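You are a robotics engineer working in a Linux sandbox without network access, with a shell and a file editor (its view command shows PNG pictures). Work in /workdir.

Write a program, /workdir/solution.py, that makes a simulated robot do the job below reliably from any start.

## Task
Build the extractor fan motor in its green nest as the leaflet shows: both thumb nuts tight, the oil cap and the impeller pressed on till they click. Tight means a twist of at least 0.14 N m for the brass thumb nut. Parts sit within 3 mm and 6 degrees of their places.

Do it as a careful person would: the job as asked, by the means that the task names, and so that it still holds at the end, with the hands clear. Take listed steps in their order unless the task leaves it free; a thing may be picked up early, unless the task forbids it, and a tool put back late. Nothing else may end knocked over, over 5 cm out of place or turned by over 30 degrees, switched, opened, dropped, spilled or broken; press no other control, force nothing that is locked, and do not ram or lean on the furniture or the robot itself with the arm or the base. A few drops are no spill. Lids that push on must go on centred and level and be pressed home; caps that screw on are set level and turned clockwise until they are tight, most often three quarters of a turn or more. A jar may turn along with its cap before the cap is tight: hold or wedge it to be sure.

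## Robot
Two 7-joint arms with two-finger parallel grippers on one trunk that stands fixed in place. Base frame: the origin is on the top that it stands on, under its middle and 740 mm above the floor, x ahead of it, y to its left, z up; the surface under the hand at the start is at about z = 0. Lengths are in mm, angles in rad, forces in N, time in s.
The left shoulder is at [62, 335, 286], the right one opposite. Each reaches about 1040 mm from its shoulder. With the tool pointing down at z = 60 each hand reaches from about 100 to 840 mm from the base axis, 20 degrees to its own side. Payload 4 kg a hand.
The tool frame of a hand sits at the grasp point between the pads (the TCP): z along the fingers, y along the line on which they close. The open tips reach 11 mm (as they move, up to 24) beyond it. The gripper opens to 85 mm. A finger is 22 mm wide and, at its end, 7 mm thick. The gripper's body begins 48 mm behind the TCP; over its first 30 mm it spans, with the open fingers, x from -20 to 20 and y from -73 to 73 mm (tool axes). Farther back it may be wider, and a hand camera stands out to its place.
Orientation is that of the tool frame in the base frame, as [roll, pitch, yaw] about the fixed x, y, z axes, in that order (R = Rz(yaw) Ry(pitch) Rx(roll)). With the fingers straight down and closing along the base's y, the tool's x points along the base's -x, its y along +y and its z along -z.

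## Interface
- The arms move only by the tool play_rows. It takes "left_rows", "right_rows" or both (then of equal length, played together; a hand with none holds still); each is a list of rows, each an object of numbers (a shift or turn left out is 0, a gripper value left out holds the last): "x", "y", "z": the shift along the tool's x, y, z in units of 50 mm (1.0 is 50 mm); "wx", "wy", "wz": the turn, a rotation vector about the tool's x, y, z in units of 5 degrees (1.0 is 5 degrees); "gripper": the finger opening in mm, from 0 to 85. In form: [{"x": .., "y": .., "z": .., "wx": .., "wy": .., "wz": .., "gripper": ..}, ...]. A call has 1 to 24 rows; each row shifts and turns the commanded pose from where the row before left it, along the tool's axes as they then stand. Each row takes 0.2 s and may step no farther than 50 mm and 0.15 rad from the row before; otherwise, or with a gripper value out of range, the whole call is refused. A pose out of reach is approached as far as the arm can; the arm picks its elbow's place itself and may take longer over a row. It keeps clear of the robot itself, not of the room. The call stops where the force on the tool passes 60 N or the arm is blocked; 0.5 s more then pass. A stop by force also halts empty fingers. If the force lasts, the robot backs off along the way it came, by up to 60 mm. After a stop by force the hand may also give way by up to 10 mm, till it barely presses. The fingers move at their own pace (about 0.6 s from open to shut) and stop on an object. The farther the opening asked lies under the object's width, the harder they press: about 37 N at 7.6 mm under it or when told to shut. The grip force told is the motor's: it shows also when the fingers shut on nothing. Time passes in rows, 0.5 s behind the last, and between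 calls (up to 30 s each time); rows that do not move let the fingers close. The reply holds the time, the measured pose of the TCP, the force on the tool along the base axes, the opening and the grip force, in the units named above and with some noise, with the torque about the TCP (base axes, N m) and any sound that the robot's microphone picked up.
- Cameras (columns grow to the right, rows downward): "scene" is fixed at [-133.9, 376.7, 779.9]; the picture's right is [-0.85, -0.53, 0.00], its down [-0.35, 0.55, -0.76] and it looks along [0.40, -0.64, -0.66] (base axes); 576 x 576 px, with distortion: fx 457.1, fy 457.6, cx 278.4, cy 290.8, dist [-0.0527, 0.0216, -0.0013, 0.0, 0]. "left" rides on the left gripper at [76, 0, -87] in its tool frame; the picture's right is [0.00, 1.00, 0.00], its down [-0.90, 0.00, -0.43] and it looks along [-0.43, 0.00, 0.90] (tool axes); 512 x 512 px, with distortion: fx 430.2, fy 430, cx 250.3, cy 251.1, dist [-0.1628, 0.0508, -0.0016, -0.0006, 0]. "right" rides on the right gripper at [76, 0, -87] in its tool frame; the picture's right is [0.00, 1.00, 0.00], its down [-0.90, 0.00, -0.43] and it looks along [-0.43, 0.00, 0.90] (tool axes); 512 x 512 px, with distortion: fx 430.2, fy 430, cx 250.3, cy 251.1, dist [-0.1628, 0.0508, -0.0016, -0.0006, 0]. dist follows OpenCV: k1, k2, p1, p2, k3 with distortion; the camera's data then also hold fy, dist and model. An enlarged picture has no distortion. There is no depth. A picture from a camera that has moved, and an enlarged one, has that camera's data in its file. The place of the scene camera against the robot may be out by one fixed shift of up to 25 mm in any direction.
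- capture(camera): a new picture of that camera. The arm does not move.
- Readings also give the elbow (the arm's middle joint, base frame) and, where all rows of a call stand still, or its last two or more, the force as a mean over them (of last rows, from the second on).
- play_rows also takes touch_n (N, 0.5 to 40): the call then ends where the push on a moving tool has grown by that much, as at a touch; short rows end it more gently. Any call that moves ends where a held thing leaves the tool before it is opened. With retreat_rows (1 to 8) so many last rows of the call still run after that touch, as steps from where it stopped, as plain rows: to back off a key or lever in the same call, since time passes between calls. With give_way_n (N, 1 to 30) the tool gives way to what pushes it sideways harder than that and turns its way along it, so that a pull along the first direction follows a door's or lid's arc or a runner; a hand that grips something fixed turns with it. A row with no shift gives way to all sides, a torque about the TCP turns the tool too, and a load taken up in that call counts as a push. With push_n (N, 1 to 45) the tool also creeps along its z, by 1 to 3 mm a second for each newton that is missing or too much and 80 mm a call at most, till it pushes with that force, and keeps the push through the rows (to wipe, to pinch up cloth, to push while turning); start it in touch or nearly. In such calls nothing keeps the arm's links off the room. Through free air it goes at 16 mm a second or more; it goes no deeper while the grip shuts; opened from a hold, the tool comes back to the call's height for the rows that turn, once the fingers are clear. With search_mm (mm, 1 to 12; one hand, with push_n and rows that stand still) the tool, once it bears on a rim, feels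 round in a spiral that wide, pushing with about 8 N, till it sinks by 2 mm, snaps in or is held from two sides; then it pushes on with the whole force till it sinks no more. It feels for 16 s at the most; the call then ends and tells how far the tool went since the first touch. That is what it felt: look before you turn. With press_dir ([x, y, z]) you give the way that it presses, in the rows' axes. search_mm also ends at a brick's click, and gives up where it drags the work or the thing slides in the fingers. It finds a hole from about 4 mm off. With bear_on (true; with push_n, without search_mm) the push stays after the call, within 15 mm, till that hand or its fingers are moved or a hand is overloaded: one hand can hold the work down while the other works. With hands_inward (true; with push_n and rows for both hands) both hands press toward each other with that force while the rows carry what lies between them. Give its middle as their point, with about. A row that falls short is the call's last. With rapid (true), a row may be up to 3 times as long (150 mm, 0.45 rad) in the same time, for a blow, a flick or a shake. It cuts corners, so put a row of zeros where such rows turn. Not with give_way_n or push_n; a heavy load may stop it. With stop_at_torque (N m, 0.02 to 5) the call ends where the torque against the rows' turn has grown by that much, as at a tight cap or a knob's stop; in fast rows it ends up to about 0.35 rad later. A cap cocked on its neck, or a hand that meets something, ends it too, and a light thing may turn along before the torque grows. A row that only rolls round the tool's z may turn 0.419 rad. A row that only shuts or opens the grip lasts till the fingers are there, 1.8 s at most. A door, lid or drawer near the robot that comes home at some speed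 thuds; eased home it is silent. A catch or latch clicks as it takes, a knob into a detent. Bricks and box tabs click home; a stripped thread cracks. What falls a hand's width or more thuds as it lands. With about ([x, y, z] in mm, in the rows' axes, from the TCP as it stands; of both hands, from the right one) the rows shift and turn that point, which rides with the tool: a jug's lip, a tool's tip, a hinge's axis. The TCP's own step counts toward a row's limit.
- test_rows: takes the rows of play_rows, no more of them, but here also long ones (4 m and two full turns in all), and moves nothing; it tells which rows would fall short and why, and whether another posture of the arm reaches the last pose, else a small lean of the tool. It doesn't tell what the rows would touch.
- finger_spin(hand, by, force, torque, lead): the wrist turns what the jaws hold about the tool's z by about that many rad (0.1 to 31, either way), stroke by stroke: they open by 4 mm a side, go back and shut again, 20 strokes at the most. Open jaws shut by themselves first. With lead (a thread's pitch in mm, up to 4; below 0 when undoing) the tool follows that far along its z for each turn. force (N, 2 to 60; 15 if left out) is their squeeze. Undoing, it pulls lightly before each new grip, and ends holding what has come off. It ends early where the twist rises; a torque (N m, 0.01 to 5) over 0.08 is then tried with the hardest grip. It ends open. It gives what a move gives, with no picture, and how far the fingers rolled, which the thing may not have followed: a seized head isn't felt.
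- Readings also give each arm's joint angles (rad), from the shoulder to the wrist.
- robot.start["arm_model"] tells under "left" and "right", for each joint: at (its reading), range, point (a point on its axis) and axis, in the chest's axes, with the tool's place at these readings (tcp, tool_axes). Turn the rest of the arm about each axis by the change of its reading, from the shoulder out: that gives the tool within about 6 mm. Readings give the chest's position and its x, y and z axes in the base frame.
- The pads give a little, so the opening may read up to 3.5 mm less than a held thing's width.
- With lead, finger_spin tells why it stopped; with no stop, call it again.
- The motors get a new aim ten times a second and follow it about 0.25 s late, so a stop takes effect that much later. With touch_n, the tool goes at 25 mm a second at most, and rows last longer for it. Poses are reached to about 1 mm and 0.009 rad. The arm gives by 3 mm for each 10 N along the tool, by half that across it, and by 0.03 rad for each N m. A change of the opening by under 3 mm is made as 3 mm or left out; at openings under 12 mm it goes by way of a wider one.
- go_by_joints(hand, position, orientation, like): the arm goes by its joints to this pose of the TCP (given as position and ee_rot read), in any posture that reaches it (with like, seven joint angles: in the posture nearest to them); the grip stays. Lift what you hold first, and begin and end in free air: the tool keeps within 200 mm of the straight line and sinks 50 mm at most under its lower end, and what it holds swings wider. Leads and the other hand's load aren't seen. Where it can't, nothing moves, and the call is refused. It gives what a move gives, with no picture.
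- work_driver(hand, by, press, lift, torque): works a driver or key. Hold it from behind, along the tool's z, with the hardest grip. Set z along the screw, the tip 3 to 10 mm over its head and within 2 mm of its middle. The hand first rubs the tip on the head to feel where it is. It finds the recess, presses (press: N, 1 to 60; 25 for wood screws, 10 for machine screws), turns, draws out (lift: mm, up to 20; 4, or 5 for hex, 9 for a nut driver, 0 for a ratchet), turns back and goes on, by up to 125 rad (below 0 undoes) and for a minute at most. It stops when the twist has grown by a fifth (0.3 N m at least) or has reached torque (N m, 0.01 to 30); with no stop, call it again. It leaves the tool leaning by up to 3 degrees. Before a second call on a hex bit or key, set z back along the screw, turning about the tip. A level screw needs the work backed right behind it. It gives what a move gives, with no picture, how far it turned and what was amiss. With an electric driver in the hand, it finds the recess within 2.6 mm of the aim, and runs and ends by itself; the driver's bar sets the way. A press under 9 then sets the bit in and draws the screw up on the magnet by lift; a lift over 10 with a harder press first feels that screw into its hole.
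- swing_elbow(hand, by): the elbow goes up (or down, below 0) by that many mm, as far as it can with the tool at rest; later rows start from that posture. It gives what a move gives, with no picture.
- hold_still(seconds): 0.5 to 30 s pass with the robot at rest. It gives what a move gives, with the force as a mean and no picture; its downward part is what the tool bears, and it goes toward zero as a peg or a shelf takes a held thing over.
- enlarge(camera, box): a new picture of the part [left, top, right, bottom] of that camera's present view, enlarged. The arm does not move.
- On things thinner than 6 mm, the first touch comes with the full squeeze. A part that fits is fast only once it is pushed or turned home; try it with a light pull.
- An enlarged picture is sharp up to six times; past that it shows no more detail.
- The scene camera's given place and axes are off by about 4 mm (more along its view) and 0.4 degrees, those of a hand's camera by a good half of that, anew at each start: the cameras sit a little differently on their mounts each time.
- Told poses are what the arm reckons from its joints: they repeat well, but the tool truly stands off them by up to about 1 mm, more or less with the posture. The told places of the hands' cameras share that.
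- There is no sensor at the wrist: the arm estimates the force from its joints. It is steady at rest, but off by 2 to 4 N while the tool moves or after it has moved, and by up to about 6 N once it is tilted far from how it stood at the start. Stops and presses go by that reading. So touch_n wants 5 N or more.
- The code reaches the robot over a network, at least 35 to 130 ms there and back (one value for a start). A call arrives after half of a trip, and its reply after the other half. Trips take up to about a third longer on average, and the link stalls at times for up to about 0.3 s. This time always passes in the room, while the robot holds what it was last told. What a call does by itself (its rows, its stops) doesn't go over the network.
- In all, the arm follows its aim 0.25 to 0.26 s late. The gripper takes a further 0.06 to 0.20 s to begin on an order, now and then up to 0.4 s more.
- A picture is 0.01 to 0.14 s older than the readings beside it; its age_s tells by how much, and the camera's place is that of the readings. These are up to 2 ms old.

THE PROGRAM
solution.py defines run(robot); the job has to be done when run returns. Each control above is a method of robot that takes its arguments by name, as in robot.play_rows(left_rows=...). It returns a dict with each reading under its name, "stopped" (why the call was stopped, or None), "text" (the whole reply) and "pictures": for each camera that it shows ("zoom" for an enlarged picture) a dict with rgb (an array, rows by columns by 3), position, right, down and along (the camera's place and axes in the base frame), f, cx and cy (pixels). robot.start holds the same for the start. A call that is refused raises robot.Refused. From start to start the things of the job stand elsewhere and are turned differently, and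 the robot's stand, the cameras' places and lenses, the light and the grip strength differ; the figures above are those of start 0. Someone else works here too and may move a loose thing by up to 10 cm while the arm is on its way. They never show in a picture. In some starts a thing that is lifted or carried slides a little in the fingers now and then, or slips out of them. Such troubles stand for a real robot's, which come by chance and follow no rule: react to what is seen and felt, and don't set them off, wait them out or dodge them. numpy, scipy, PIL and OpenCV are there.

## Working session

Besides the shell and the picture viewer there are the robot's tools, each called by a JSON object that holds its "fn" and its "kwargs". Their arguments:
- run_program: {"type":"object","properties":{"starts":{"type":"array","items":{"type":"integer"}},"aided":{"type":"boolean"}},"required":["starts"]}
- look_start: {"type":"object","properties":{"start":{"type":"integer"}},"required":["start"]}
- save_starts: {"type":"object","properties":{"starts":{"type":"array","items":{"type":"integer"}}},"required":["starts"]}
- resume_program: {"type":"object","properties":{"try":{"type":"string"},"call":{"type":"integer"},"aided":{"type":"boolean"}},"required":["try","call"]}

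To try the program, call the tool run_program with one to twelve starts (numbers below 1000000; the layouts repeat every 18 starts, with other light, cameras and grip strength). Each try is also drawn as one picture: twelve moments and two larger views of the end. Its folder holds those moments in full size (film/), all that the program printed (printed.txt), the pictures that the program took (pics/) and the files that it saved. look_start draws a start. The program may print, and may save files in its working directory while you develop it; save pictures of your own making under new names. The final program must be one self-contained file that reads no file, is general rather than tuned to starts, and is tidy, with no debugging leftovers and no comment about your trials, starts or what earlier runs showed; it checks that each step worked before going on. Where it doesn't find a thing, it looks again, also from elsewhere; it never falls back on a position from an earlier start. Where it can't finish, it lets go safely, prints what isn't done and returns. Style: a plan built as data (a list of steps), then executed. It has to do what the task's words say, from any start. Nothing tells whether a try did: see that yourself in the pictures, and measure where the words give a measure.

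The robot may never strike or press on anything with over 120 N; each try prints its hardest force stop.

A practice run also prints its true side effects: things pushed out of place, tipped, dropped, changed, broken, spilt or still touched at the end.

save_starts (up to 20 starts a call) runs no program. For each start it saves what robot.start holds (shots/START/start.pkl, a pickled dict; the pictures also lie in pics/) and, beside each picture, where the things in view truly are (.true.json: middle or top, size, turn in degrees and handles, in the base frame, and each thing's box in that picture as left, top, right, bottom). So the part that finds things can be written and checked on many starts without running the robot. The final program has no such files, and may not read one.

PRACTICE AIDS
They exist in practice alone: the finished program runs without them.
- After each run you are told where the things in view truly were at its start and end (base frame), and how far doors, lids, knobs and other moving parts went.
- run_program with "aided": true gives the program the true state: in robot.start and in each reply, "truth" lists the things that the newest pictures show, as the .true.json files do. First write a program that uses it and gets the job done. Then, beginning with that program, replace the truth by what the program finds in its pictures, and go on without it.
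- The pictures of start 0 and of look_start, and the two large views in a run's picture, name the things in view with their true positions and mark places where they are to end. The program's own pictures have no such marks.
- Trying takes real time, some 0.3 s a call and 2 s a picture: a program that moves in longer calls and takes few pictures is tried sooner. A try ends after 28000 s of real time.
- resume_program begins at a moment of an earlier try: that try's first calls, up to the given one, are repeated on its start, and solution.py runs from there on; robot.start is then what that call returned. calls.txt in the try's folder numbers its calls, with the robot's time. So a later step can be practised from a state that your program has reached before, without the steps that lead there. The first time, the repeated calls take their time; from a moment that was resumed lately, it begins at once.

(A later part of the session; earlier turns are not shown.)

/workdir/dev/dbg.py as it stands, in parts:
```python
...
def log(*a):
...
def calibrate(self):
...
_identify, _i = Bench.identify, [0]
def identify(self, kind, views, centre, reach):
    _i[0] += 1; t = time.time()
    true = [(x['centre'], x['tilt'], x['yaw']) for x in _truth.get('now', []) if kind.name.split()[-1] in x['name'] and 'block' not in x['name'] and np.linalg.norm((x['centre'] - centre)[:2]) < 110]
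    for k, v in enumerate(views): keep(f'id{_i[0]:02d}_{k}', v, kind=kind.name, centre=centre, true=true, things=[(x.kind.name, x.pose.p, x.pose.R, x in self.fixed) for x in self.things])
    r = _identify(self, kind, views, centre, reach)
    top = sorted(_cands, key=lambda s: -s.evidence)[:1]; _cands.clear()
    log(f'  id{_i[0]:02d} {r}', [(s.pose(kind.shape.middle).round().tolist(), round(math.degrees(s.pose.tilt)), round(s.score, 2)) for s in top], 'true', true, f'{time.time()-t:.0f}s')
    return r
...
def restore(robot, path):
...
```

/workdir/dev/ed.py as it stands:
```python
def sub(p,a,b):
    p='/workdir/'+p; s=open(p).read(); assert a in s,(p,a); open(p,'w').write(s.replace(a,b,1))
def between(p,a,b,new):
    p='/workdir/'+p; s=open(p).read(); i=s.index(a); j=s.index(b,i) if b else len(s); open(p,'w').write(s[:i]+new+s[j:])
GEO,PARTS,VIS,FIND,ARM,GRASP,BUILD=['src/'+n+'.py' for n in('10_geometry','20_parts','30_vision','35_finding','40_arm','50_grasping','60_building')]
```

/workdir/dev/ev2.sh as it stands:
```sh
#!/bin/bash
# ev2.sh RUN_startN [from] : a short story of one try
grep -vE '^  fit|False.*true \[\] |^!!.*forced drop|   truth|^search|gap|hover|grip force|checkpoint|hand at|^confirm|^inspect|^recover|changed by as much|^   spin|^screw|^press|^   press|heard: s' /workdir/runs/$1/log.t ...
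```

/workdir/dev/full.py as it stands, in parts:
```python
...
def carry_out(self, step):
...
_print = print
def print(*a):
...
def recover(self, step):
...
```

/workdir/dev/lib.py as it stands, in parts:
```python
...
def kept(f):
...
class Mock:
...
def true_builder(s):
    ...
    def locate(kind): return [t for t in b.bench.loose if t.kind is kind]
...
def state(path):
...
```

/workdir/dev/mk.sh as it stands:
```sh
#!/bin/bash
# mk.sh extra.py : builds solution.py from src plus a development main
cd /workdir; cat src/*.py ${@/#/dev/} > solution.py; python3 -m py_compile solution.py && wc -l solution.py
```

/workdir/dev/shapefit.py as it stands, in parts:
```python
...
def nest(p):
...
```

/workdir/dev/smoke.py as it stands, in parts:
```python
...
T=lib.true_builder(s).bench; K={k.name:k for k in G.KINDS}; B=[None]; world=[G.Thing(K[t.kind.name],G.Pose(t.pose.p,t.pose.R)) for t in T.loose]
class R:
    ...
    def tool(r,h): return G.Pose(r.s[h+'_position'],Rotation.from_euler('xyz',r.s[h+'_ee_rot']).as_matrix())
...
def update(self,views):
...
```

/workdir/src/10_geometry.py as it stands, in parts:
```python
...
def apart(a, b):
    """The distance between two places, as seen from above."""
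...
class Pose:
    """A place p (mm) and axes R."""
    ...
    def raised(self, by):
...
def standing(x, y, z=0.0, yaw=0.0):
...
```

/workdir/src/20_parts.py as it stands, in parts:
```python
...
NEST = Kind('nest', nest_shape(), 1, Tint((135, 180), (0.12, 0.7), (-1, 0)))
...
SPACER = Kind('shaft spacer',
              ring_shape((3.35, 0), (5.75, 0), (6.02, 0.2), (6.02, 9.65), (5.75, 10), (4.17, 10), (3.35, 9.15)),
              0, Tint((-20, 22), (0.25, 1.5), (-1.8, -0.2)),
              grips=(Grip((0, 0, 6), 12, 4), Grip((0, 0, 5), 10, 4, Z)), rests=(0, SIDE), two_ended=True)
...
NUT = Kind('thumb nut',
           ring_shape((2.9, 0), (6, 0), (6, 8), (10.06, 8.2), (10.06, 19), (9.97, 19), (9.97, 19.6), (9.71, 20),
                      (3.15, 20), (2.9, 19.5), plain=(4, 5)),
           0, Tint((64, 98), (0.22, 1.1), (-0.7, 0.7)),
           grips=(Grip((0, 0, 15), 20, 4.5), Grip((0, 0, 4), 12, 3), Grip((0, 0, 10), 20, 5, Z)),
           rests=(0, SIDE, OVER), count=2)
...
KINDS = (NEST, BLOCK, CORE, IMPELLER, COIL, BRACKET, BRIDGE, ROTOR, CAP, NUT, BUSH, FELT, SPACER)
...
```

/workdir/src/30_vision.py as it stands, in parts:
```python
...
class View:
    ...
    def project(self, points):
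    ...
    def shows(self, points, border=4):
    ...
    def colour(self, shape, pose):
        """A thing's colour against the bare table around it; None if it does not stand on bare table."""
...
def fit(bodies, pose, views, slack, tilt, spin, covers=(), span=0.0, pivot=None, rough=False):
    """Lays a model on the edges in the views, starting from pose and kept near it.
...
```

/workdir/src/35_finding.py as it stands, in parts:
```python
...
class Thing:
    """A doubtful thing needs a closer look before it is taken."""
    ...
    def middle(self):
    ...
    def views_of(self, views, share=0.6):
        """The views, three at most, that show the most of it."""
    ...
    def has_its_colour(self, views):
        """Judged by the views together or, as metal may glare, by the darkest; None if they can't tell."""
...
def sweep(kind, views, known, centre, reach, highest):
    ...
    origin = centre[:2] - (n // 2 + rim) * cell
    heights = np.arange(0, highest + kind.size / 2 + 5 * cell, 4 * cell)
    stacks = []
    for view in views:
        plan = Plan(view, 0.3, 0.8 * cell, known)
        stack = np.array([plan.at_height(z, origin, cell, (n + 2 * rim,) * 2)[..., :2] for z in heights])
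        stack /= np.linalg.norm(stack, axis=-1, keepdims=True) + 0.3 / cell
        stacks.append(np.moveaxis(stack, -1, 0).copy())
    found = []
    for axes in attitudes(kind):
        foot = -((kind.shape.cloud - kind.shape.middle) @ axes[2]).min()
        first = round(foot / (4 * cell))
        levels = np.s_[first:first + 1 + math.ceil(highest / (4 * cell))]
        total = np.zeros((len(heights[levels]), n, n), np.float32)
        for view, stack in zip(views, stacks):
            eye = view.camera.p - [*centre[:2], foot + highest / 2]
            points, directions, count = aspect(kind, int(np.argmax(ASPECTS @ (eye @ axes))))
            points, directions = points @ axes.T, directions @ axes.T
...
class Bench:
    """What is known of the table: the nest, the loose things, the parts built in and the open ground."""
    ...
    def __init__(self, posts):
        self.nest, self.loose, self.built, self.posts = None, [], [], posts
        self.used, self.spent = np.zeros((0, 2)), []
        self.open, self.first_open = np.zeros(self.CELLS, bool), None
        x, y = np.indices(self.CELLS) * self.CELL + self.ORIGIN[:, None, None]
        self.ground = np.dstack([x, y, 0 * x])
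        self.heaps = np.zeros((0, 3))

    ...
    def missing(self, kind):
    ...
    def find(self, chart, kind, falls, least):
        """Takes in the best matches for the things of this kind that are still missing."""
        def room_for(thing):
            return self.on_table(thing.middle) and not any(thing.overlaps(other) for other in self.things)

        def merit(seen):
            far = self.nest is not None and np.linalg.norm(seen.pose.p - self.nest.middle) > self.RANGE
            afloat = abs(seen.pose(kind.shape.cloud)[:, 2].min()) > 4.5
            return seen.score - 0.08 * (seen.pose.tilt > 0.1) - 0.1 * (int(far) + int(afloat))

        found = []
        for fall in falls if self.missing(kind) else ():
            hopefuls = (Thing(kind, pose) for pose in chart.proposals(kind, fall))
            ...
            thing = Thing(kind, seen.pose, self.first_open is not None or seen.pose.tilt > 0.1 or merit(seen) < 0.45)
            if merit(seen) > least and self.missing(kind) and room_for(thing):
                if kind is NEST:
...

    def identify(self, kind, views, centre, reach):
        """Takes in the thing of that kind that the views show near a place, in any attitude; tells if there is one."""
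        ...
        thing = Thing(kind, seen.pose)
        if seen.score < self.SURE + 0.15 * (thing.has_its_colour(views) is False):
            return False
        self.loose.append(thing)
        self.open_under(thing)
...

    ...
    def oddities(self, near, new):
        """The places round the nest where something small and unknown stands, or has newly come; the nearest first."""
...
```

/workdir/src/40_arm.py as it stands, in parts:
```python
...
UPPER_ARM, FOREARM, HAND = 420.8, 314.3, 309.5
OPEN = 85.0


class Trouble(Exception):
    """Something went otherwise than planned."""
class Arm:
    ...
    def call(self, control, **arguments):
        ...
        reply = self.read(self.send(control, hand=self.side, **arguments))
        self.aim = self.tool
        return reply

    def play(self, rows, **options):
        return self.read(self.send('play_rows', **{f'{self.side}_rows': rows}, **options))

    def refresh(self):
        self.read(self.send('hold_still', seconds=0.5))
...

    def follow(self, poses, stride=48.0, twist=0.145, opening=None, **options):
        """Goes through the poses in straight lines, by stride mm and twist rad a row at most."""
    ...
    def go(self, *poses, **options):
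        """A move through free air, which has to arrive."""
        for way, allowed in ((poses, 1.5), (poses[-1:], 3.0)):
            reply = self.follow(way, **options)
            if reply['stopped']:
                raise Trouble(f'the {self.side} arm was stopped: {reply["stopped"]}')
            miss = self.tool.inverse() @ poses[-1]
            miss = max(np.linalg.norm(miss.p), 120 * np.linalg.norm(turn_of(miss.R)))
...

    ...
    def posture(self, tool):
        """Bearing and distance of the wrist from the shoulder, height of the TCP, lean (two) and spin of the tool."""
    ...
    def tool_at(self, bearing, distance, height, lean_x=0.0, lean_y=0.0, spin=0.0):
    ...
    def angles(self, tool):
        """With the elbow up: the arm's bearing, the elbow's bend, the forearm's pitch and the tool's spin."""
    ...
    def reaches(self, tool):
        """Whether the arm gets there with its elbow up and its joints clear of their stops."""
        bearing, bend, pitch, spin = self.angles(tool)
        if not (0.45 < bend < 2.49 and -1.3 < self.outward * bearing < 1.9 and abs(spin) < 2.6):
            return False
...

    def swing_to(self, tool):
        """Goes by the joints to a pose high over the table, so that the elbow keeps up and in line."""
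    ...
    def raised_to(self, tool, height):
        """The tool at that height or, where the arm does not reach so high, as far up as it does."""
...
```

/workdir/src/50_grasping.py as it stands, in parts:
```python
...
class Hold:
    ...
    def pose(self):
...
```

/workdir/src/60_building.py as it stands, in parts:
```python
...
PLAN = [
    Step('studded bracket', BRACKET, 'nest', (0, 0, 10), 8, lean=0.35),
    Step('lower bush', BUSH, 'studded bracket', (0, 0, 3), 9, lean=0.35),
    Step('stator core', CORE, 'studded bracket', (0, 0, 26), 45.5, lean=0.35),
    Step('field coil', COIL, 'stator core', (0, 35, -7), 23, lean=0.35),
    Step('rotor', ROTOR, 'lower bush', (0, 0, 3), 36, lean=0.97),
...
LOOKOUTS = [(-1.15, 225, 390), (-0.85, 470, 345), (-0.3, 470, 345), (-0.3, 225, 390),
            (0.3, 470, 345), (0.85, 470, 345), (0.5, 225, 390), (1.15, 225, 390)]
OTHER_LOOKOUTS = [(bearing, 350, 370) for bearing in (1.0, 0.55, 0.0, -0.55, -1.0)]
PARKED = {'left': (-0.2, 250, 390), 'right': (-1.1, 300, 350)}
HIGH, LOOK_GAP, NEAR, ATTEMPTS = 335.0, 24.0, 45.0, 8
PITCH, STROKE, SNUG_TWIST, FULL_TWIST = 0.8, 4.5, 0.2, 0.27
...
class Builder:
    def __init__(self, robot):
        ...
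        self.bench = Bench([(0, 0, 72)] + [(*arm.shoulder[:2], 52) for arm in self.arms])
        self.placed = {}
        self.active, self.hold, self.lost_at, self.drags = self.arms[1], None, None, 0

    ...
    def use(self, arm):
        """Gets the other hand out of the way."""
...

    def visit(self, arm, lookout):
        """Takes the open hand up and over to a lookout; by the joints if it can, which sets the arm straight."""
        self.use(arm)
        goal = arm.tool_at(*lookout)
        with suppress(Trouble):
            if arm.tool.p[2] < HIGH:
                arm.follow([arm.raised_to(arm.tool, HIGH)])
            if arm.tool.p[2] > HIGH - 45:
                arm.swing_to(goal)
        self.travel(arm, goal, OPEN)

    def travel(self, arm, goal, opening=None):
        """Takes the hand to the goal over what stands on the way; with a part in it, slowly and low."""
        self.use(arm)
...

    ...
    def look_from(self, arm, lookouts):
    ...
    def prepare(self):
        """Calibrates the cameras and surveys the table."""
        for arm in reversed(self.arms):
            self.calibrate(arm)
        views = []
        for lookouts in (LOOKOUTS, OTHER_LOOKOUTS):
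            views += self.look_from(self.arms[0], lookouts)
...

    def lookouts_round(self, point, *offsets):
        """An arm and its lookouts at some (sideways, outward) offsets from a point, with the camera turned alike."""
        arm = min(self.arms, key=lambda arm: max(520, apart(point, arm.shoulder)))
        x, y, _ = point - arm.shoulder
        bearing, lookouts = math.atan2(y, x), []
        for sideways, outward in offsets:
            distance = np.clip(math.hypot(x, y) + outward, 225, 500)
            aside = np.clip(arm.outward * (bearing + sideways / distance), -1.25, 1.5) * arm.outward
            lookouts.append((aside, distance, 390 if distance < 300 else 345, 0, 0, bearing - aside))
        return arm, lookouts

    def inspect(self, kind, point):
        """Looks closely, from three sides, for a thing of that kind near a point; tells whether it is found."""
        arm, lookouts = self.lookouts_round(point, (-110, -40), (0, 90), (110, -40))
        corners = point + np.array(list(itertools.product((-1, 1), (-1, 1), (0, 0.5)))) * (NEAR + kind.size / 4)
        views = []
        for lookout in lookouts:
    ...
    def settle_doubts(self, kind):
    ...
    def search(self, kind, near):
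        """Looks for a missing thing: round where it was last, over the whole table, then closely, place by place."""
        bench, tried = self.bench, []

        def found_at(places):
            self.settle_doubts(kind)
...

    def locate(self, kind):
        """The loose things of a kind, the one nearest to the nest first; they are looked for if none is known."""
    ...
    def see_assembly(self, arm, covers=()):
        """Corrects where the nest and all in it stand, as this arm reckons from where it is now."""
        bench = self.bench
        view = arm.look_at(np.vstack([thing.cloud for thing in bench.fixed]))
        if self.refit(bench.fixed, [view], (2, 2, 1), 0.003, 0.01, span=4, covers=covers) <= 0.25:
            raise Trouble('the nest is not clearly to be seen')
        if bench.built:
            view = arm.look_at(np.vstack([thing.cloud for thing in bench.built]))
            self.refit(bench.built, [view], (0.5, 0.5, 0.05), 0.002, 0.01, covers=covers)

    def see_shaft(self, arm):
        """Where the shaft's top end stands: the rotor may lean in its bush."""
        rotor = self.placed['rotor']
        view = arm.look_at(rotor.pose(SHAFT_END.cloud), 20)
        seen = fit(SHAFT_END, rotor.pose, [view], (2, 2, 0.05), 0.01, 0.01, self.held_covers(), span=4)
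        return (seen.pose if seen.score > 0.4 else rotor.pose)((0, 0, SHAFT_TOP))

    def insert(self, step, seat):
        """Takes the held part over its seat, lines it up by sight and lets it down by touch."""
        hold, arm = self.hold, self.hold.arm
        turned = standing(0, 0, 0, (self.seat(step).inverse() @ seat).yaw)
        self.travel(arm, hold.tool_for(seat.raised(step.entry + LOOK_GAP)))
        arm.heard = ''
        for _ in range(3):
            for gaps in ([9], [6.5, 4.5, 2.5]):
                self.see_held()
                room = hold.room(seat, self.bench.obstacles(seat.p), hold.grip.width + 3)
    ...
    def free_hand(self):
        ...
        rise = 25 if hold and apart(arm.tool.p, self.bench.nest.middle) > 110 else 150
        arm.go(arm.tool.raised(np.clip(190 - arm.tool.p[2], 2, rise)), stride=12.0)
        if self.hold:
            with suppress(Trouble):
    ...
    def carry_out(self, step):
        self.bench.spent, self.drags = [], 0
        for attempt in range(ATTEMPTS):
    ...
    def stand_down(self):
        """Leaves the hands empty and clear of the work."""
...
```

```bash
cd /workdir; dev/ev2.sh 041_start302 1 170 | grep -v "^ OK\|rose to" | tail -22; echo ======; dev/ev2.sh 041_start316 1 170 | grep -v "^ OK\|rose to\|^insert" | sed -n '1,5p;12,50p' | grep -v "^ File\|^ *[~^]" | cut -c1-170
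```

```text
pick stator core at [355. -70. 9.] tilt 0 right lean 0 w 40 open 52 [335s]
insert stator core [350s]
pick field coil at [185. -57. 18.] tilt 0 right lean 0 w 40.1 open 52.1 [378s]
insert field coil [385s]
pick rotor at [ 265. -225. 49.] tilt 0 right lean 10 w 6 open 18 [412s]
insert rotor [421s]
pick shaft spacer at [ 250. -269. 7.] tilt 0 left lean 0 w 12 open 24 [445s]
insert spacer [458s]
pick bridge bracket at [ 170. -237. 15.] tilt 0 left lean 10 w 23.6 open 35.6 [491s]
insert bridge bracket [501s]
pick thumb nut at [ 508. -219. 11.] tilt 0 right lean 0 w 20 open 32 [529s]
insert first thumb nut [541s]
pick thumb nut at [ 419. -360. 11.] tilt 0 right lean 0 w 20 open 32 [705s]
insert second thumb nut [716s]
pick bronze bush at [ 281. -174. 10.] tilt 179 right lean 145 w 17.9 open 29.9 [974s]
lay_down [1001s]
 id03 True [([375, -64, 10], 90, 0.54)] true [([376, -63, 9], 90, 51)] 14s
pick bronze bush at [375. -64. 10.] tilt 90 right lean 55 w 17.9 open 29.9 [1054s]
lay_down [1067s]
!! upper bush: the right arm fell short of its aim
!! Stopped: the upper bush could not be built in.
!! Not built in: upper bush, felt ring, oil cap, impeller.
======
prepare [0s]
 calibrate left 0.94 [-2.21 0.42 -0.9 ]
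 calibrate right 0.95 [-0.1 19 -0.14]
 update: new gone [] missing []
pick studded bracket at [ 206. -378. 35.] tilt 0 right lean 18 w 13.9 open 25.9 [162s]
pick bronze bush at [ 259. -568. 9.] tilt 0 right lean 0 w 17.9 open 29.9 [255s]
pick stator core at [ 438. -591. 8.] tilt 0 right lean 0 w 40 open 52 [282s]
pick field coil at [ 416. -360. 17.] tilt 0 right lean 0 w 40.1 open 52.1 [319s]
pick rotor at [ 323. -365. 48.] tilt 0 right lean 0 w 6 open 18 [362s]
pick shaft spacer at [ 247. -618. 5.] tilt 0 right lean 0 w 12 open 24 [402s]
pick bridge bracket at [ 45. -639. 13.] tilt 0 right lean 0 w 23.6 open 35.6 [444s]
pick thumb nut at [ 210. -537. 10.] tilt 0 right lean 0 w 20 open 32 [478s]
pick thumb nut at [ 511. -716. 11.] tilt 0 right lean 0 w 20 open 32 [646s]
!! second thumb nut: the fingers did not close on the thumb nut as they should
 update: new [] gone [] missing ['thumb nut']
 id04 False [([463, -735, 1], 87, 0.24)] true [([547, -760, 10], 0, -91)] 6s
 id07 False [([451, -720, 2], 17, 0.42)] true [([547, -760, 10], 0, -91)] 5s
 id11 False [([462, -808, 3], 94, 0.43)] true [([547, -760, 10], 0, -91)] 5s
 id12 False [([376, -585, 0], 70, 0.35)] true [([325, -586, 81], 0, 54)] 22s
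 id17 False [([375, -551, 4], 87, 0.37)] true [([325, -586, 81], 0, 54)] 20s
 id18 False [([301, -612, 7], 93, 0.43)] true [([325, -586, 81], 0, 54)] 22s
 id22 False [([325, -587, 17], 86, 0.46)] true [([325, -586, 81], 0, 54)] 16s
 id24 False [([302, -513, 17], 79, 0.38)] true [([325, -586, 81], 0, 54)] 17s
 id25 False [([326, -588, 23], 109, 0.58)] true [([325, -586, 81], 0, 54)] 15s
 id26 False [([359, -497, 5], 83, 0.48)] true [([325, -586, 81], 0, 54)] 15s
 id27 False [([375, -552, 5], 87, 0.41)] true [([325, -586, 81], 0, 54)] 14s
Traceback (most recent call last):
```

```bash
cd /workdir; dev/ev2.sh 041_start307 1 150 | grep -v "rose to\|^insert" | head -90
```

```text
prepare [0s]
 calibrate left 0.95 [-1.43 25 -3.42]
 calibrate right 0.94 [0.19 2.68 0.18]
 update: new gone [] missing ['shaft spacer']
 id01 True [([118, -164, 35], 0, 0.5)] true [([116, -162, 36], 0, -87)] 21s
pick studded bracket at [ 118. -164. 35.] tilt 0 right lean 10 w 13.9 open 25.9 [246s]
 OK studded bracket 0
pick bronze bush at [ 167. -201. 8.] tilt 0 left lean 10 w 17.9 open 29.9 [276s]
 OK lower bush 0
pick stator core at [141. 10. 7.] tilt 0 right lean 0 w 40 open 52 [313s]
 OK stator core 0
pick field coil at [259. 55. 17.] tilt 0 right lean 0 w 40.1 open 52.1 [359s]
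 OK field coil 0
pick rotor at [326. 38. 48.] tilt 0 right lean 0 w 6 open 18 [403s]
 OK rotor 0
 update: new [] gone [] missing ['shaft spacer']
 id03 True [([312, 176, 6], 87, 0.45)] true [] 4s
pick shaft spacer at [312. 176. 6.] tilt 87 left lean 90 w 10 open 16 [485s]
!! spacer: the fingers met something on their way to the shaft spacer
 id04 True [([319, 170, 4], 92, 0.49)] true [] 3s
pick shaft spacer at [319. 170. 4.] tilt 92 right lean 90 w 10 open 16 [533s]
 t=407.8 row 6 (right hand): the arm was blocked (hand on the other arm)
 id05 True [([313, 178, 5], 87, 0.41)] true [] 6s
pick shaft spacer at [313. 178. 5.] tilt 87 right lean 90 w 10 open 16 [589s]
 t=470.1 row 6 (right hand): the arm was blocked (hand on the other arm)
 id08 True [([328, 178, 5], 89, 0.46)] true [] 6s
pick shaft spacer at [328. 178. 5.] tilt 89 right lean 90 w 10 open 16 [679s]
 id10 True [([328, 182, 6], 92, 0.48)] true [] 6s
pick shaft spacer at [328. 182. 6.] tilt 92 right lean 92 w 12 open 18 [752s]
!! spacer: the shaft spacer is no longer where it was
 id16 True [([75, -181, 4], 0, 0.6)] true [([73, -180, 5], 0, 178)] 18s
pick shaft spacer at [ 75. -181. 4.] tilt 0 right lean 35 w 12 open 24 [916s]
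lay_down [927s]
pick shaft spacer at [160. -60. 5.] tilt 0 right lean 0 w 12 open 24 [936s]
 OK spacer 0
 id17 True [([261, -141, 14], 1, 0.48)] true [([325, -155, 46], 0, -90), ([259, -140, 14], 0, -110)] 27s
pick bridge bracket at [ 261. -141. 14.] tilt 1 right lean 0 w 23.6 open 35.6 [1020s]
 t=913.2 row 6 (right hand): it sank and bears again, or is held from two sides
 OK bridge bracket 0
pick thumb nut at [ 227. -231. 9.] tilt 0 left lean 0 w 20 open 32 [1078s]
 t=943.7 row 6 (left hand): the held thing left the tool
!! first thumb nut: the left arm was stopped: stopped in row 6 (left hand): the held thing left the tool; the commanded pose is now the measured one
 update: new [] gone [] missing ['thumb nut']
 id18 True [([268, -224, 11], 90, 0.41)] true [([267, -222, 10], 90, 39), ([185, -251, 10], 0, 153)] 7s
pick thumb nut at [ 268. -224. 11.] tilt 90 right lean 55 w 20 open 26 [1126s]
lay_down [1137s]
 id19 True [([322, 40, 10], 1, 0.49)] true [([320, 42, 10], 0, 122)] 4s
pick thumb nut at [322. 40. 10.] tilt 1 right lean 0 w 20 open 32 [1161s]
 OK first thumb nut 0
pick thumb nut at [ 186. -253. 9.] tilt 0 right lean 26 w 20 open 32 [1350s]
lay_down [1360s]
pick thumb nut at [200. -80. 10.] tilt 0 right lean 0 w 20 open 32 [1368s]
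 OK second thumb nut 0
pick bronze bush at [374. 74. 8.] tilt 0 right lean 0 w 17.9 open 29.9 [1524s]
 OK upper bush 0
pick felt ring at [ 135. -312. 4.] tilt 0 right lean 35 w 17.6 open 29.6 [1560s]
lay_down [1566s]
pick felt ring at [200. -80. 4.] tilt 0 right lean 0 w 17.6 open 29.6 [1575s]
 OK felt ring 0
pick oil cap at [269. -22. 9.] tilt 0 right lean 0 w 24.8 open 36.8 [1603s]
 OK oil cap 0
pick impeller at [ 422. -302. 13.] tilt 0 right lean 0 w 18 open 30 [1640s]
 OK impeller 0
!! The motor is built.
```

```bash
cd /workdir; grep -v "^  fit" runs/041_start302/log.txt | sed -n '1,30p' | cut -c1-200; echo ...;  grep -v "^  fit" runs/041_start302/log.txt | tail -32 | cut -c1-160; tail -5 runs/041_start302/calls.txt | cut -c1-250
```

```text
prepare  [0s]
   calibrate left 0.95 [0.95 0.96 0.89]
   calibrate right 0.96 [ 0.55  3.65 -4.14]
  update: new  gone [] missing []
#### checkpoint 43 studded bracket
pick studded bracket at [ 192. -347.   37.] tilt 0 right lean 18 w 13.9 open 25.9 [160s]
   grip force 23.8
insert studded bracket [177s]
   hover [-0.11  0.31 10.48]
  t=103.8 row 6 (right hand): the force on the tool changed by as much as was asked
   gap True [-0.21  0.11 -0.52]
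confirm studded bracket [198s]
   confirm studded bracket 0.0 [-0.73 -0.26 -0.  ]
#### checkpoint 65 lower bush
pick bronze bush at [ 290. -136.   10.] tilt 0 right lean 0 w 17.9 open 29.9 [201s]
insert lower bush [209s]
  t=119.4 row 3 (right hand): the held thing left the tool
!! lower bush: the right arm was stopped: stopped in row 3 (right hand): the held thing left the tool; the commanded pose is now the measured one
#### checkpoint 72 recover lower bush
   hand at [ 289.3 -136.1  107.4]
recover lower bush [210s]
search bronze bush [ 289. -136.   73.] [212s]
  update: new [('bronze bush', [281.0, -174.0, 11.0], 178)] gone [] missing []
inspect bronze bush [ 281. -174.   11.] [227s]
  id01 True [([281.0, -174.0, 10.0], 179, 0.58)] true [([282.0, -173.0, 9.0], 180, 22.0)] 10s
   truth {('bronze bush', 282.0, -173.0, 9.0, 180), ('bronze bush', 404.0, -16.0, 9.0, 0)}
pick bronze bush at [403. -17.   9.] tilt 0 right lean 0 w 17.9 open 29.9 [247s]
   grip force 28.9
insert lower bush [256s]
   hover [ 0.99  0.46 11.5 ]
...
inspect bronze bush [340. -60.   8.] [1082s]
!! upper bush: the right arm fell short of its aim
#### checkpoint 403 recover upper bush
   hand at [333.2 -41.6 212.6]
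recover upper bush [1088s]
!! upper bush: the right arm fell short of its aim
#### checkpoint 408 recover upper bush
   hand at [333.8 -42.9 214.5]
recover upper bush [1090s]
!! upper bush: the right arm fell short of its aim
#### checkpoint 413 recover upper bush
   hand at [334.1 -42.6 216.4]
recover upper bush [1094s]
!! upper bush: the right arm fell short of its aim
#### checkpoint 419 recover upper bush
   hand at [334.1 -42.6 216.4]
recover upper bush [1096s]
!! upper bush: the right arm fell short of its aim
#### checkpoint 425 recover upper bush
   hand at [334.1 -42.6 216.4]
recover upper bush [1099s]
!! upper bush: the right arm fell short of its aim
#### checkpoint 431 recover upper bush
   hand at [334.1 -42.6 216.4]
recover upper bush [1102s]
!! upper bush: the right arm fell short of its aim
#### checkpoint 437 recover upper bush
   hand at [334.1 -42.6 216.4]
recover upper bush [1105s]
!! upper bush: the right arm fell short of its aim
!! Stopped: the upper bush could not be built in.
!! Not built in: upper bush, felt ring, oil cap, impeller.
445 819.3 s play_rows
446 820.1 s play_rows
447 821.2 s play_rows
448 822.0 s play_rows
449 823.1 s play_rows
```

```bash
cd /workdir/dev; tail -8 lib.py; python3 - <<'E'
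from lib import *
for n in (403,413):
    b=state(f'/workdir/runs/041_start302/state{n}.pkl'); a=b.active
    print(a.side,a.tool.p,np.array(a.joints),a.posture(a.tool),np.array(a.angles(a.tool)),a.reaches(a.tool), [a.reaches(a.tool.raised(z)) for z in (-160,-130,-100,-60,-30,30)])
E
sed -n 392,404p ../runs/041_start302/calls.txt
```

```text
    names={}
    for k in KINDS:
        names[('kind',k.name)]=k
        for i,x in enumerate(k.grips): names[('grip',k.name,i)]=x
    for s in PLAN: names[('step',s.name)]=s
    class U(pickle.Unpickler):
        def persistent_load(self,k): return globals()[k[1]] if k[0]=='class' else names.get(k)
    b=U(open(path,'rb')).load(); b.bench.ground=Bench([]).ground; return b
right [333.2 -41.6 212.6] [ 1.82  1.17  1.35  1.43 -0.2   1.58 -1.76] [  1.23 556.19 212.6   -0.6    0.72  -2.44] [ 1.23  1.4   2.2  -2.44] True [np.True_, np.True_, np.True_, np.True_, np.True_, np.True_]
right [334.1 -42.6 216.4] [ 1.83  1.2   1.41  1.43 -0.24  1.6  -1.7 ] [  1.22 555.95 216.4   -0.6    0.72  -2.44] [ 1.22  1.4   2.19 -2.44] True [np.True_, np.True_, np.True_, np.True_, np.True_, np.True_]
392 757.1 s play_rows
393 758.8 s play_rows
394 764.5 s play_rows
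395 766.4 s play_rows
396 768.5 s swing_elbow
397 768.6 s enlarge
398 769.9 s play_rows
399 771.3 s play_rows
400 772.5 s play_rows
401 774.3 s play_rows
402 778.2 s play_rows
403 780.9 s play_rows
404 782.0 s hold_still
```

```bash
cd /workdir/dev; grep -v "^  fit" ../runs/041_start316/log.txt | grep -A22 "did not close" | cut -c1-120 | grep -v "id[0-9]" | head -16; python3 - <<'E'
from lib import *
R='/workdir/runs/041_start316/'
P=np.array([547,-760,10.]); ims=[]
for f in sorted(glob.glob(R+'look[23]_*.pkl')):
    v=kept(f)
    if v.shows(P):
        im=np.ascontiguousarray(v.rgb[:,:,::-1]); cv2.circle(im,tuple(v.project(P).astype(int).tolist()),30,(0,0,255),1); ims.append(im)
        t=Thing(NUT,standing(547,-760)); s=fit(NUT.shape,t.pose,[v],(3,3,.5),.002,.1,span=5); print(f[-12:],s.score,s.pose.p,v.colour(NUT.shape,s.pose),Thing(NUT,s.pose).has_its_colour([v]))
cv2.imwrite('/tmp/m.png',np.hstack(ims[:3]))
E
```

```text
!! second thumb nut: the fingers did not close on the thumb nut as they should
#### checkpoint 299 recover second thumb nut
   hand at [ 510.1 -717.    75.6]
recover second thumb nut [658s]
search thumb nut [ 510. -717.   11.] [661s]
  update: new [] gone [] missing ['thumb nut']
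inspect thumb nut [ 634. -477.    0.] [673s]
inspect thumb nut [ 220. -809.    0.] [689s]
inspect thumb nut [ 510. -717.    0.] [705s]
  update: new [] gone [] missing ['thumb nut']
inspect thumb nut [ 200. -229.    0.] [756s]
inspect thumb nut [  18. -390.    0.] [771s]
inspect thumb nut [ 487. -767.   -1.] [784s]
inspect thumb nut [ 485. -623.   -1.] [798s]
inspect thumb nut [ 414. -696.   -1.] [814s]Traceback (most recent call last):
  File "<stdin>", line 9, in <module>
    return _nx.concatenate(arrs, 1, dtype=dtype, casting=casting)
           ~~~~~~~~~~~~~~~^^^^^^^^^^^^^^^^^^^^^^^^^^^^^^^^^^^^^^^
ValueError: need at least one array to concatenate
```

View /tmp/m.png

```text
The path /tmp/m.png does not exist. Please provide a valid path.
```

```bash
cd /workdir/dev; cat > t34.py <<'E'
from lib import *
def idviews(run,n): return [kept(f'/workdir/runs/{run}/id{n:02d}_{k}.pkl') for k in range(3)]
def idbench(V):
    B=Bench([(0,0,72),(60,330,52),(60,-330,52)]); B.open[:]=True; K={k.name:k for k in KINDS}
    for n,p,R,fixed in V[0].more['things']:
        t=Thing(K[n],Pose(p,R))
        if K[n] is NEST: B.nest=t
        else: (B.built if fixed else B.loose).append(t)
    return B,K[V[0].more['kind']]
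def hsb(c): r,g,b=c; return np.array([math.degrees(math.atan2(g-b,r-g)),math.hypot(g-b,r-g),g])
if __name__=='__main__':
  for a in sys.argv[1:]:
    run,n=a.split(':'); V=idviews(run,int(n)); B,k=idbench(V); t0=time.time(); r=B.identify(k,V,V[0].more['centre'],NEAR)
    if not r: print(a,'nothing',V[0].more['true']); continue
    t=B.loose[-1]; print(a,t.middle,round(math.degrees(t.pose.tilt)),t.has_its_colour(V),[None if (c:=v.colour(*t.body)) is None else hsb(c) for v in V],V[0].more['true'])
E
python3 t34.py 041_start307:3 041_start307:4 041_start307:5 041_start307:8 041_start307:10; python3 - <<'E'
from lib import *
from t34 import *
V=idviews('041_start307',3); S=[kept(f'/workdir/runs/041_start307/sv{k}.pkl') for k in range(16)]
P=np.array([73,-180,5.]); t=Thing(SPACER,standing(73,-180)); W=t.views_of(S); s=fit(SPACER.shape,t.pose,W,(3,3,.5),.002,.1,span=5); print(len(W),s.score,s.pose.p,[None if (c:=v.colour(SPACER.shape,s.pose)) is None else hsb(c) for v in W])
cv2.imwrite('/tmp/m.png',np.hstack([cv2.resize(v.rgb[:,:,::-1],(380,380),interpolation=cv2.INTER_AREA) for v in [V[1]]+W[:2]]))
E
grep -h " True \[" ../runs/0[34]*/log.txt | grep "id[0-9]" | grep "true \[\]" | cut -c1-100
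```

```text
041_start307:3 [311.72 175.7    5.73] 87 None [None, None, None] []
041_start307:4 [319.23 170.07   4.45] 92 None [None, None, None] []
041_start307:5 [313.3  177.61   5.48] 87 None [None, None, None] []
041_start307:8 [328.11 178.31   4.51] 89 None [None, None, None] []
041_start307:10 [327.84 181.58   6.35] 92 None [None, None, None] []
2 0.3474256704261688 [  74.67 -181.23    0.02] [array([-0.32,  0.64, -1.06]), array([ 2.62,  0.69, -0.97])]
  id41 True [([17.0, -334.0, 19.0], 90, 0.53), ([18.0, -330.0, 12.0], 90, 0.48)] true [] 2s
  id49 True [([618.0, -244.0, 10.0], 89, 0.41), ([618.0, -250.0, 13.0], 92, 0.4)] true [] 3s
  id03 True [([312.0, 176.0, 6.0], 87, 0.45)] true [] 4s
  id04 True [([319.0, 170.0, 4.0], 92, 0.49)] true [] 3s
  id05 True [([313.0, 178.0, 5.0], 87, 0.41)] true [] 6s
  id08 True [([328.0, 178.0, 5.0], 89, 0.46)] true [] 6s
  id10 True [([328.0, 182.0, 6.0], 92, 0.48)] true [] 6s
```

View /tmp/m.png

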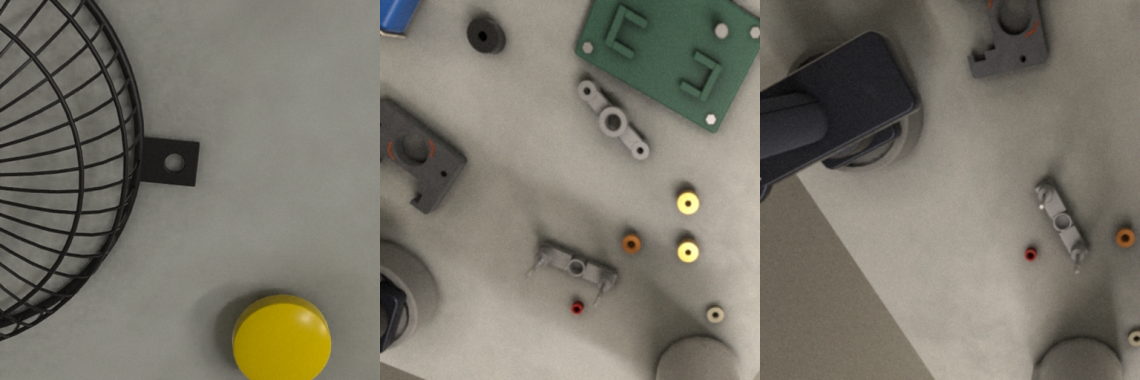

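```bash
cd /workdir/dev; cat > x.py <<'E'
from ed import *
# arm
sub(ARM, "OPEN = 85.0\n", "OPEN = 85.0\nPARKED = {'left': (-0.2, 250, 390), 'right': (-1.1, 300, 350)}\nFARTHEST_ACROSS = {'left': 430, 'right': 120}\n")
sub(BUILD, "PARKED = {'left': (-0.2, 250, 390), 'right': (-1.1, 300, 350)}\n", "")
sub(ARM, '''its joints clear of their stops."""
        bearing, bend, pitch, spin = self.angles(tool)
''', '''its joints clear of their stops, short of the parked arm."""
        bearing, bend, pitch, spin = self.angles(tool)
        if max(-self.outward * (tool.p[1] - back * tool.R[1, 2]) for back in (0, HAND)) > FARTHEST_ACROSS[self.side]:
            return False
''')
sub(ARM, '''    def refresh(self):''', '''    def unhindered(self, reply):
        if reply['stopped']:
            raise Trouble(f'the {self.side} arm was stopped: {reply["stopped"]}')

    def refresh(self):''')
sub(ARM, '''            reply = self.follow(way, **options)
            if reply['stopped']:
                raise Trouble(f'the {self.side} arm was stopped: {reply["stopped"]}')
''', '''            self.unhindered(self.follow(way, **options))
''')
sub(ARM, '''        self.aim = self.tool
        if reply['stopped']:
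            raise Trouble(f'the {self.side} arm was stopped: {reply["stopped"]}')

    def set_fingers''', '''        self.aim = self.tool
        self.unhindered(reply)

    def set_fingers''')
# moving
sub(BUILD, "HIGH, LOOK_GAP, NEAR, ATTEMPTS = 335.0, 24.0, 45.0, 8", "HIGH, CLEAR, LOOK_GAP, NEAR, ATTEMPTS = 290.0, 180.0, 24.0, 45.0, 8")
between(BUILD, "    def visit(self", "    def travel(self", '''    def visit(self, arm, lookout):
        """Takes the open hand to a lookout. Once it is up, it goes by the joints, which sets the arm straight."""
        self.use(arm)
        goal = arm.tool_at(*lookout)
        if arm.tool.p[2] < HIGH:
            with suppress(Trouble):
                self.travel(arm, goal, OPEN)
        if arm.tool.p[2] > CLEAR:
            with suppress(Trouble):
                arm.swing_to(goal)
        self.travel(arm, goal, OPEN)

''')
sub(BUILD, '''        for arm in reversed(self.arms):
            self.calibrate(arm)
''', '''        for arm in reversed(self.arms):
            arm.follow([arm.raised_to(arm.tool, max(arm.tool.p[2], HIGH + 45))])
            self.calibrate(arm)
''')
sub(BUILD, "        arm.go(arm.tool.raised(np.clip(190 - arm.tool.p[2], 2, rise)), stride=12.0)\n",
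 "        arm.unhindered(arm.follow([arm.tool.raised(np.clip(CLEAR + 10 - arm.tool.p[2], 2, rise))], stride=12.0))\n")
between(BUILD, "    def lookouts_round(self", "    def inspect(self", '''    def lookouts_round(self, point, *offsets):
        """An arm and its lookouts at some (sideways, outward) offsets from a point, with the camera turned alike.

        Toward a far point the hand leans out.
        """
        arm = self.arms[int(point[1] > 0)]
        x, y, _ = point - arm.shoulder
        bearing, lookouts = math.atan2(y, x), []
        for sideways, outward in offsets:
            distance = np.clip(math.hypot(x, y) + outward, 225, 780)
            aside = np.clip(arm.outward * (bearing + sideways / distance), -1.25, 1.5) * arm.outward
            lean = min(0, (480 - distance) / 700)
            lookouts.append((aside, min(distance, 480), 390 if distance < 300 else 345, 0, lean, bearing - aside))
        return arm, lookouts

''')
between(BUILD, "        bench, tried = self.bench, []", "    def locate(self", '''        bench = self.bench

        def found_at(places, most):
            self.settle_doubts(kind)
            fresh = (place for place in places if bench.missing(kind)
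                     and all(np.abs(place - other)[:2].max() > 0.6 * NEAR for other in self.searched))
            for place in itertools.islice(fresh, most):
                self.searched.append(place)
                self.inspect(kind, place)
            return not bench.missing(kind)

        bench.update(self.look_from(*self.lookouts_round(near, (-60, 45), (60, 45))))
        stages = [(bench.hunches[kind], 1), (bench.oddities(near, new=True), 2), ([near * (1, 1, 0)], 1)]
        if not any(found_at(*stage) for stage in stages):
            bench.update(self.look_from(self.arms[0], LOOKOUTS))
            grid = [bench.nest.pose(1.6 * NEAR * np.array([i, j + 0.2, 0])) for i in range(-4, 5) for j in range(-3, 3)]
            grid.sort(key=lambda place: np.linalg.norm(place - near))
            stages = [(bench.hunches[kind], 3), (bench.oddities(near, new=True), 4), (grid, 1),
                      (bench.oddities(near, new=False), 5), (grid, 13)]
            if not any(found_at(*stage) for stage in stages):
                return
        self.searched = []

''')
sub(BUILD, '''then closely, place by place."""''', '''then closely, place by place.

        A search that follows a fruitless one goes on to other places.
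        """''')
sub(BUILD, "        self.placed = {}\n", "        self.placed, self.searched = {}, []\n")
sub(BUILD, "self.bench.spent, self.drags = [], 0", "self.bench.spent, self.searched, self.drags = [], [], 0")
# finding
sub(FIND, "        self.used, self.spent = np.zeros((0, 2)), []\n", "        self.used, self.spent, self.hunches = np.zeros((0, 2)), [], {}\n")
sub(FIND, '''that are still missing."""''', '''that are still missing; weaker ones are hunches."""''')
sub(FIND, "        found = []\n        for fall in falls if", "        found, self.hunches[kind] = [], []\n        for fall in falls if")
between(FIND, "            if merit(seen) > least and self.missing", "    def identify(self", '''            if merit(seen) < 0.2 or not (self.missing(kind) and room_for(thing)):
                continue
            if merit(seen) < least:
                self.hunches[kind].append(thing.middle)
                continue
            if kind is NEST:
                self.nest = thing
            else:
                self.loose.append(thing)
            self.used = np.vstack([self.used, thing.middle[:2]])

''')
sub(FIND, '''        if seen.score < self.SURE + 0.15 * (thing.has_its_colour(views) is False):
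            return False
''', '''        coloured = thing.has_its_colour(views)
        amid_clutter = coloured is None and all(apart(thing.middle, other.middle) > 95 for other in self.fixed)
        if amid_clutter or seen.score < self.SURE + 0.15 * (coloured is False):
            return False
''')
E
python3 x.py; cd ..; dev/mk.sh dbg.py full.py; awk 'length>120' src/*.py; OMP_NUM_THREADS=1 timeout 300 python3 dev/smoke.py 16 2 0.01; cd dev; python3 t34.py 041_start307:3 041_start307:16 041_start307:18; python3 - <<'E'
from lib import *
for run,s in (('041_start307',307),('040_start209',209),('034_start106',106),('037_start110',110),('040_start203',203),('040_start114',114)):
    b=Builder(Mock(s)); b.bench.update([kept(f'/workdir/runs/{run}/sv{k}.pkl') for k in range(16)]); T=true_builder(s).bench
    print(s,[(k.name,[(round(min(apart(p,t.middle) for t in T.loose if t.kind is k))) for p in b.bench.hunches[k]]) for k in KINDS if b.bench.missing(k)])
E
```

```text
2267 solution.py
  File "solution.py", line 2233, in carry_out
    try: _carry(self, step)
         ~~~~~~^^^^^^^^^^^^
  File "solution.py", line 2071, in carry_out
    pose = self.recover(step) if attempt else None
           ~~~~~~~~~~~~^^^^^^
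  File "solution.py", line 2257, in recover
    try: return _recover(self, step)
                ~~~~~~~~^^^^^^^^^^^^
  File "solution.py", line 2158, in g
    return f(self, *a, **k)
  File "solution.py", line 2062, in recover
    self.search(step.kind, near)
    ~~~~~~~~~~~^^^^^^^^^^^^^^^^^
!! stator core: the right arm was stopped:             the held thing left
!! Stopped: Kind(name='stator core', shape=<sol.Shape object at 0x7fc7d5012520>, folds=1, tint=Tint(hue=(-180,
!! Not built in: stator core, field coil, rotor, spacer, bridge bracket, first thumb nut, second thumb nut, up
CRASH
Stopped: Kind(name='stator core', shape=<sol.Shape object at 0x7fc7d5012520>, folds=1, tin
Not built in: stator core, field coil, rotor, spacer, bridge bracket, first thumb nut, sec
041_start307:3 nothing []
041_start307:16 [  74.97 -181.14    4.08] 0 True [array([ 1.37,  0.64, -1.08]), array([ 1.85,  0.69, -1.07]), array([ 1.16,  0.7 , -1.05])] [([73.0, -180.0, 5.0], 0, 178.0)]
041_start307:18 [ 267.72 -224.08   10.56] 90 True [array([72.37,  0.54, -0.32]), array([74.86,  0.51, -0.22]), array([75.39,  0.43, -0.06])] [([267.0, -222.0, 10.0], 90, 39.0), ([185.0, -251.0, 10.0], 0, 153.0)]
307 [('shaft spacer', [2])]
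209 [('stator core', [5]), ('bronze bush', [382, 384]), ('shaft spacer', [4])]
106 [('studded bracket', [3, 470])]
110 [('field coil', [2])]
203 [('thumb nut', [1, 6])]
114 [('shaft spacer', [1])]
```

```bash
cd /workdir/dev; cat > x.py <<'E'
from ed import *
sub(FIND, "np.zeros((0, 2)), [], {}\n", "np.zeros((0, 2)), [], {kind: [] for kind in KINDS}\n")
sub(FIND, "all(apart(thing.middle, other.middle) > 95 for other in self.fixed)", "all(apart(thing.middle, other.middle) > 0.6 * other.kind.size\n                                                for other in near)")
E
python3 x.py; cat e10.py | head -30; cat > e12.py <<'E'

# ---- resume from a 'recover' checkpoint
import glob
def run(robot):
    t = robot.start['t']
    path, name = (('/workdir/runs/041_start302/state403.pkl', 'upper bush') if abs(t - 780.9) < 1.5 else ('/workdir/runs/041_start316/state299.pkl', 'second thumb nut'))
    b = restore(robot, path); b.searched = []; b.bench.hunches = {k: [] for k in KINDS}
    step = next(s for s in PLAN if s.name == name)
    try:
        b.recover(step); log(np.array(b.active.joints))
        for s in PLAN[PLAN.index(step):PLAN.index(step) + 1]: b.carry_out(s)
        b.stand_down()
    except Exception:
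        import traceback; log(traceback.format_exc()); _print('CRASH')
E
cd ..; dev/mk.sh dbg.py full.py; OMP_NUM_THREADS=1 timeout 300 python3 dev/smoke.py 16 2 0.01;  dev/mk.sh dbg.py full.py e12.py
```

```text
def run(robot):
    b = restore(robot, '/workdir/runs/034_start115/state299.pkl')
    arm = b.arms[0]
    def yaws():
        r = arm.send('enlarge', camera='right', box=[0, 0, 512, 512])
        return [(t['centre'], t['yaw']) for t in r['truth'] if 'nut' in t['name']]
    for step, tests in ((PLAN[7], [(.7, .27), (.7, .27), (.7, .32), (.7, .38), (.7, .45), (.7, .55)]),
                        (PLAN[8], [(-1.5, .4), (2., .03), (2., .06), (2., .09), (2., .12), (2., .14), (2., .17), (2., .2), (2., .23), (2., .27), (-1.5, .4), (3., .2), (-1.5, .4), (3., .2), (-1.5, .4), (3., .25), (-1.5, .4), (3., .25)])):
        seat = b.seat(step)
        top = arm.upright([*seat.p[:2], seat.p[2] + 10.5 + tip_reach(20)], 0)
        b.travel(arm, top.raised(50), 28)
        b.see_assembly(arm); seat = b.seat(step)
        top = arm.upright([*seat.p[:2], seat.p[2] + 10.5 + tip_reach(20)], 0)
        log(step.name, seat.p, yaws())
        for by, torque in tests:
            arm.set_fingers(28)
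            arm.go(top.raised(30), top, stride=12.0)
            r = arm.call('finger_spin', by=by, force=15.0, torque=torque)
            arm.set_fingers(28)
            arm.go(top.raised(50), stride=12.0)
            log(by, torque, r['stopped'], [l for l in r['text'].splitlines() if 'roll' in l], yaws())
2268 solution.py
!! stator core: the right arm was stopped:             the held thing left
!! oil cap: the right arm was stopped:             the held thing left
!! oil cap: the right arm was stopped:             the held thing left
!! The motor is built.
2282 solution.py
```

{"fn": "resume_program", "kwargs": {"try": "041_start302", "call": 403, "aided": true}}

```text
start 302: the program ran to its end; ended at 864 s after 62 calls; force stops 0; side effects: none; picture: runs/042_start302/film.png
truly, at the start (base frame, mm): studded bracket middle [193.0, -346.0, 36.0], turned -41.0 degrees; bronze bush middle [291.0, -135.0, 9.0], turned -47.0 degrees; stator core middle [307.0, 5.0, 8.0], turned 72.0 degrees; field coil middle [186.0, -55.0, 17.0], turned -169.0 degrees; small cage rotor middle [266.0, -225.0, 48.0], turned 153.0 degrees; shaft spacer middle [251.0, -268.0, 5.0], turned 82.0 degrees; bridge bracket middle [171.0, -236.0, 14.0], turned 160.0 degrees; bronze bush middle [404.0, -16.0, 9.0], turned -55.0 degrees; felt oil ring middle [507.0, -260.0, 4.0], turned -17.0 degrees; brass thumb nut middle [420.0, -360.0, 10.0], turned 143.0 degrees; brass thumb nut middle [509.0, -218.0, 10.0], turned 95.0 degrees; oil cap middle [347.0, -368.0, 10.0], turned -3.0 degrees; impeller middle [486.0, -19.0, 12.0], turned -180.0 degrees; yellow duster middle [521.0, -778.0, 21.0], its own corners [[612.0, -693.0, 1.0], [528.0, -757.0, 2.0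], [584.0, -899.0, 1.0], [413.0, -735.0, 1.0]], 25% lying open; extractor motor leaflet middle [684.0, -134.0, 133.0], turned -85.0 degrees; rotor block middle [520.0, -155.0, 10.0], turned -90.0 degrees
truly, at the end (base frame, mm): studded bracket middle [375.0, -205.0, 46.0], turned 90.0 degrees; bronze bush middle [375.0, -206.0, 78.0], turned 171.0 degrees; stator core middle [388.0, -205.0, 44.0], turned -90.0 degrees; field coil middle [416.0, -206.0, 46.0], turned -90.0 degrees; small cage rotor middle [375.0, -206.0, 64.0], turned 124.0 degrees; bridge bracket middle [375.0, -206.0, 65.0], turned -90.0 degrees; bronze bush middle [375.0, -206.0, 22.0], turned -5.0 degrees; felt oil ring middle [507.0, -260.0, 4.0], turned -17.0 degrees; brass thumb nut middle [375.0, -173.0, 81.0], turned 177.0 degrees; brass thumb nut middle [375.0, -237.0, 81.0], turned 58.0 degrees; oil cap middle [347.0, -368.0, 10.0], turned -3.0 degrees; impeller middle [486.0, -19.0, 12.0], turned -180.0 degrees; push-on retainer middle [250.0, 288.0, 8.0], turned -90.0 degrees; domed wire guard middle [405.0, 177.0, 30.0], turned -90.0 degrees; push-on retainer middle [250.0, 241.0, 8.0], turned -90.0 degrees; push-on retainer middle [250.0, 335.0, 8.0], turned -90.0 degrees
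```

{"fn": "resume_program", "kwargs": {"try": "041_start316", "call": 299, "aided": true}}

```text
start 316: the program ran to its end; ended at 671 s after 69 calls; force stops 0; side effects: none; picture: runs/043_start316/film.png
truly, at the start (base frame, mm): studded bracket middle [206.0, -378.0, 36.0], turned -143.0 degrees; bronze bush middle [259.0, -567.0, 9.0], turned -14.0 degrees; stator core middle [438.0, -591.0, 8.0], turned 159.0 degrees; field coil middle [417.0, -360.0, 17.0], turned 121.0 degrees; small cage rotor middle [323.0, -365.0, 48.0], turned 5.0 degrees; shaft spacer middle [246.0, -618.0, 5.0], turned 118.0 degrees; bridge bracket middle [45.0, -639.0, 14.0], turned 118.0 degrees; bronze bush middle [210.0, -293.0, 9.0], turned -36.0 degrees; felt oil ring middle [97.0, -547.0, 4.0], turned -23.0 degrees; brass thumb nut middle [511.0, -716.0, 10.0], turned -89.0 degrees; brass thumb nut middle [210.0, -536.0, 10.0], turned 109.0 degrees; oil cap middle [222.0, -713.0, 10.0], turned 141.0 degrees; impeller middle [419.0, -710.0, 12.0], turned -105.0 degrees; domed wire guard middle [355.0, -173.0, 30.0], turned -90.0 degrees; small fan motor middle [512.0, -80.0, 60.0], turned -90.0 degrees; motor shell middle [511.0, 35.0, 20.0], turned -90.0 degrees
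truly, at the end (base frame, mm): studded bracket middle [325.0, -554.0, 46.0], turned -90.0 degrees; stator core middle [338.0, -554.0, 44.0], turned -89.0 degrees; field coil middle [366.0, -553.0, 46.0], turned -89.0 degrees; small cage rotor middle [325.0, -554.0, 64.0], turned 1.0 degrees; shaft spacer middle [325.0, -554.0, 60.0], turned 86.0 degrees; bridge bracket middle [325.0, -554.0, 65.0], turned 91.0 degrees; bronze bush middle [210.0, -293.0, 9.0], turned -36.0 degrees; felt oil ring middle [97.0, -547.0, 4.0], turned -23.0 degrees; brass thumb nut middle [325.0, -522.0, 81.0], turned -116.0 degrees; brass thumb nut middle [325.0, -586.0, 81.0], turned 54.0 degrees; oil cap middle [222.0, -713.0, 10.0], turned 141.0 degrees; impeller middle [419.0, -710.0, 12.0], turned -105.0 degrees; dished wire guard middle [355.0, 283.0, 27.0], turned -90.0 degrees; propeller vane middle [523.0, 255.0, 18.0], turned 0.0 degrees; vane rack middle [513.0, 255.0, 10.0], turned -90.0 degrees; steel clamp disc middle [200.0, 115.0, 6.0], turned -90.0 degrees
```

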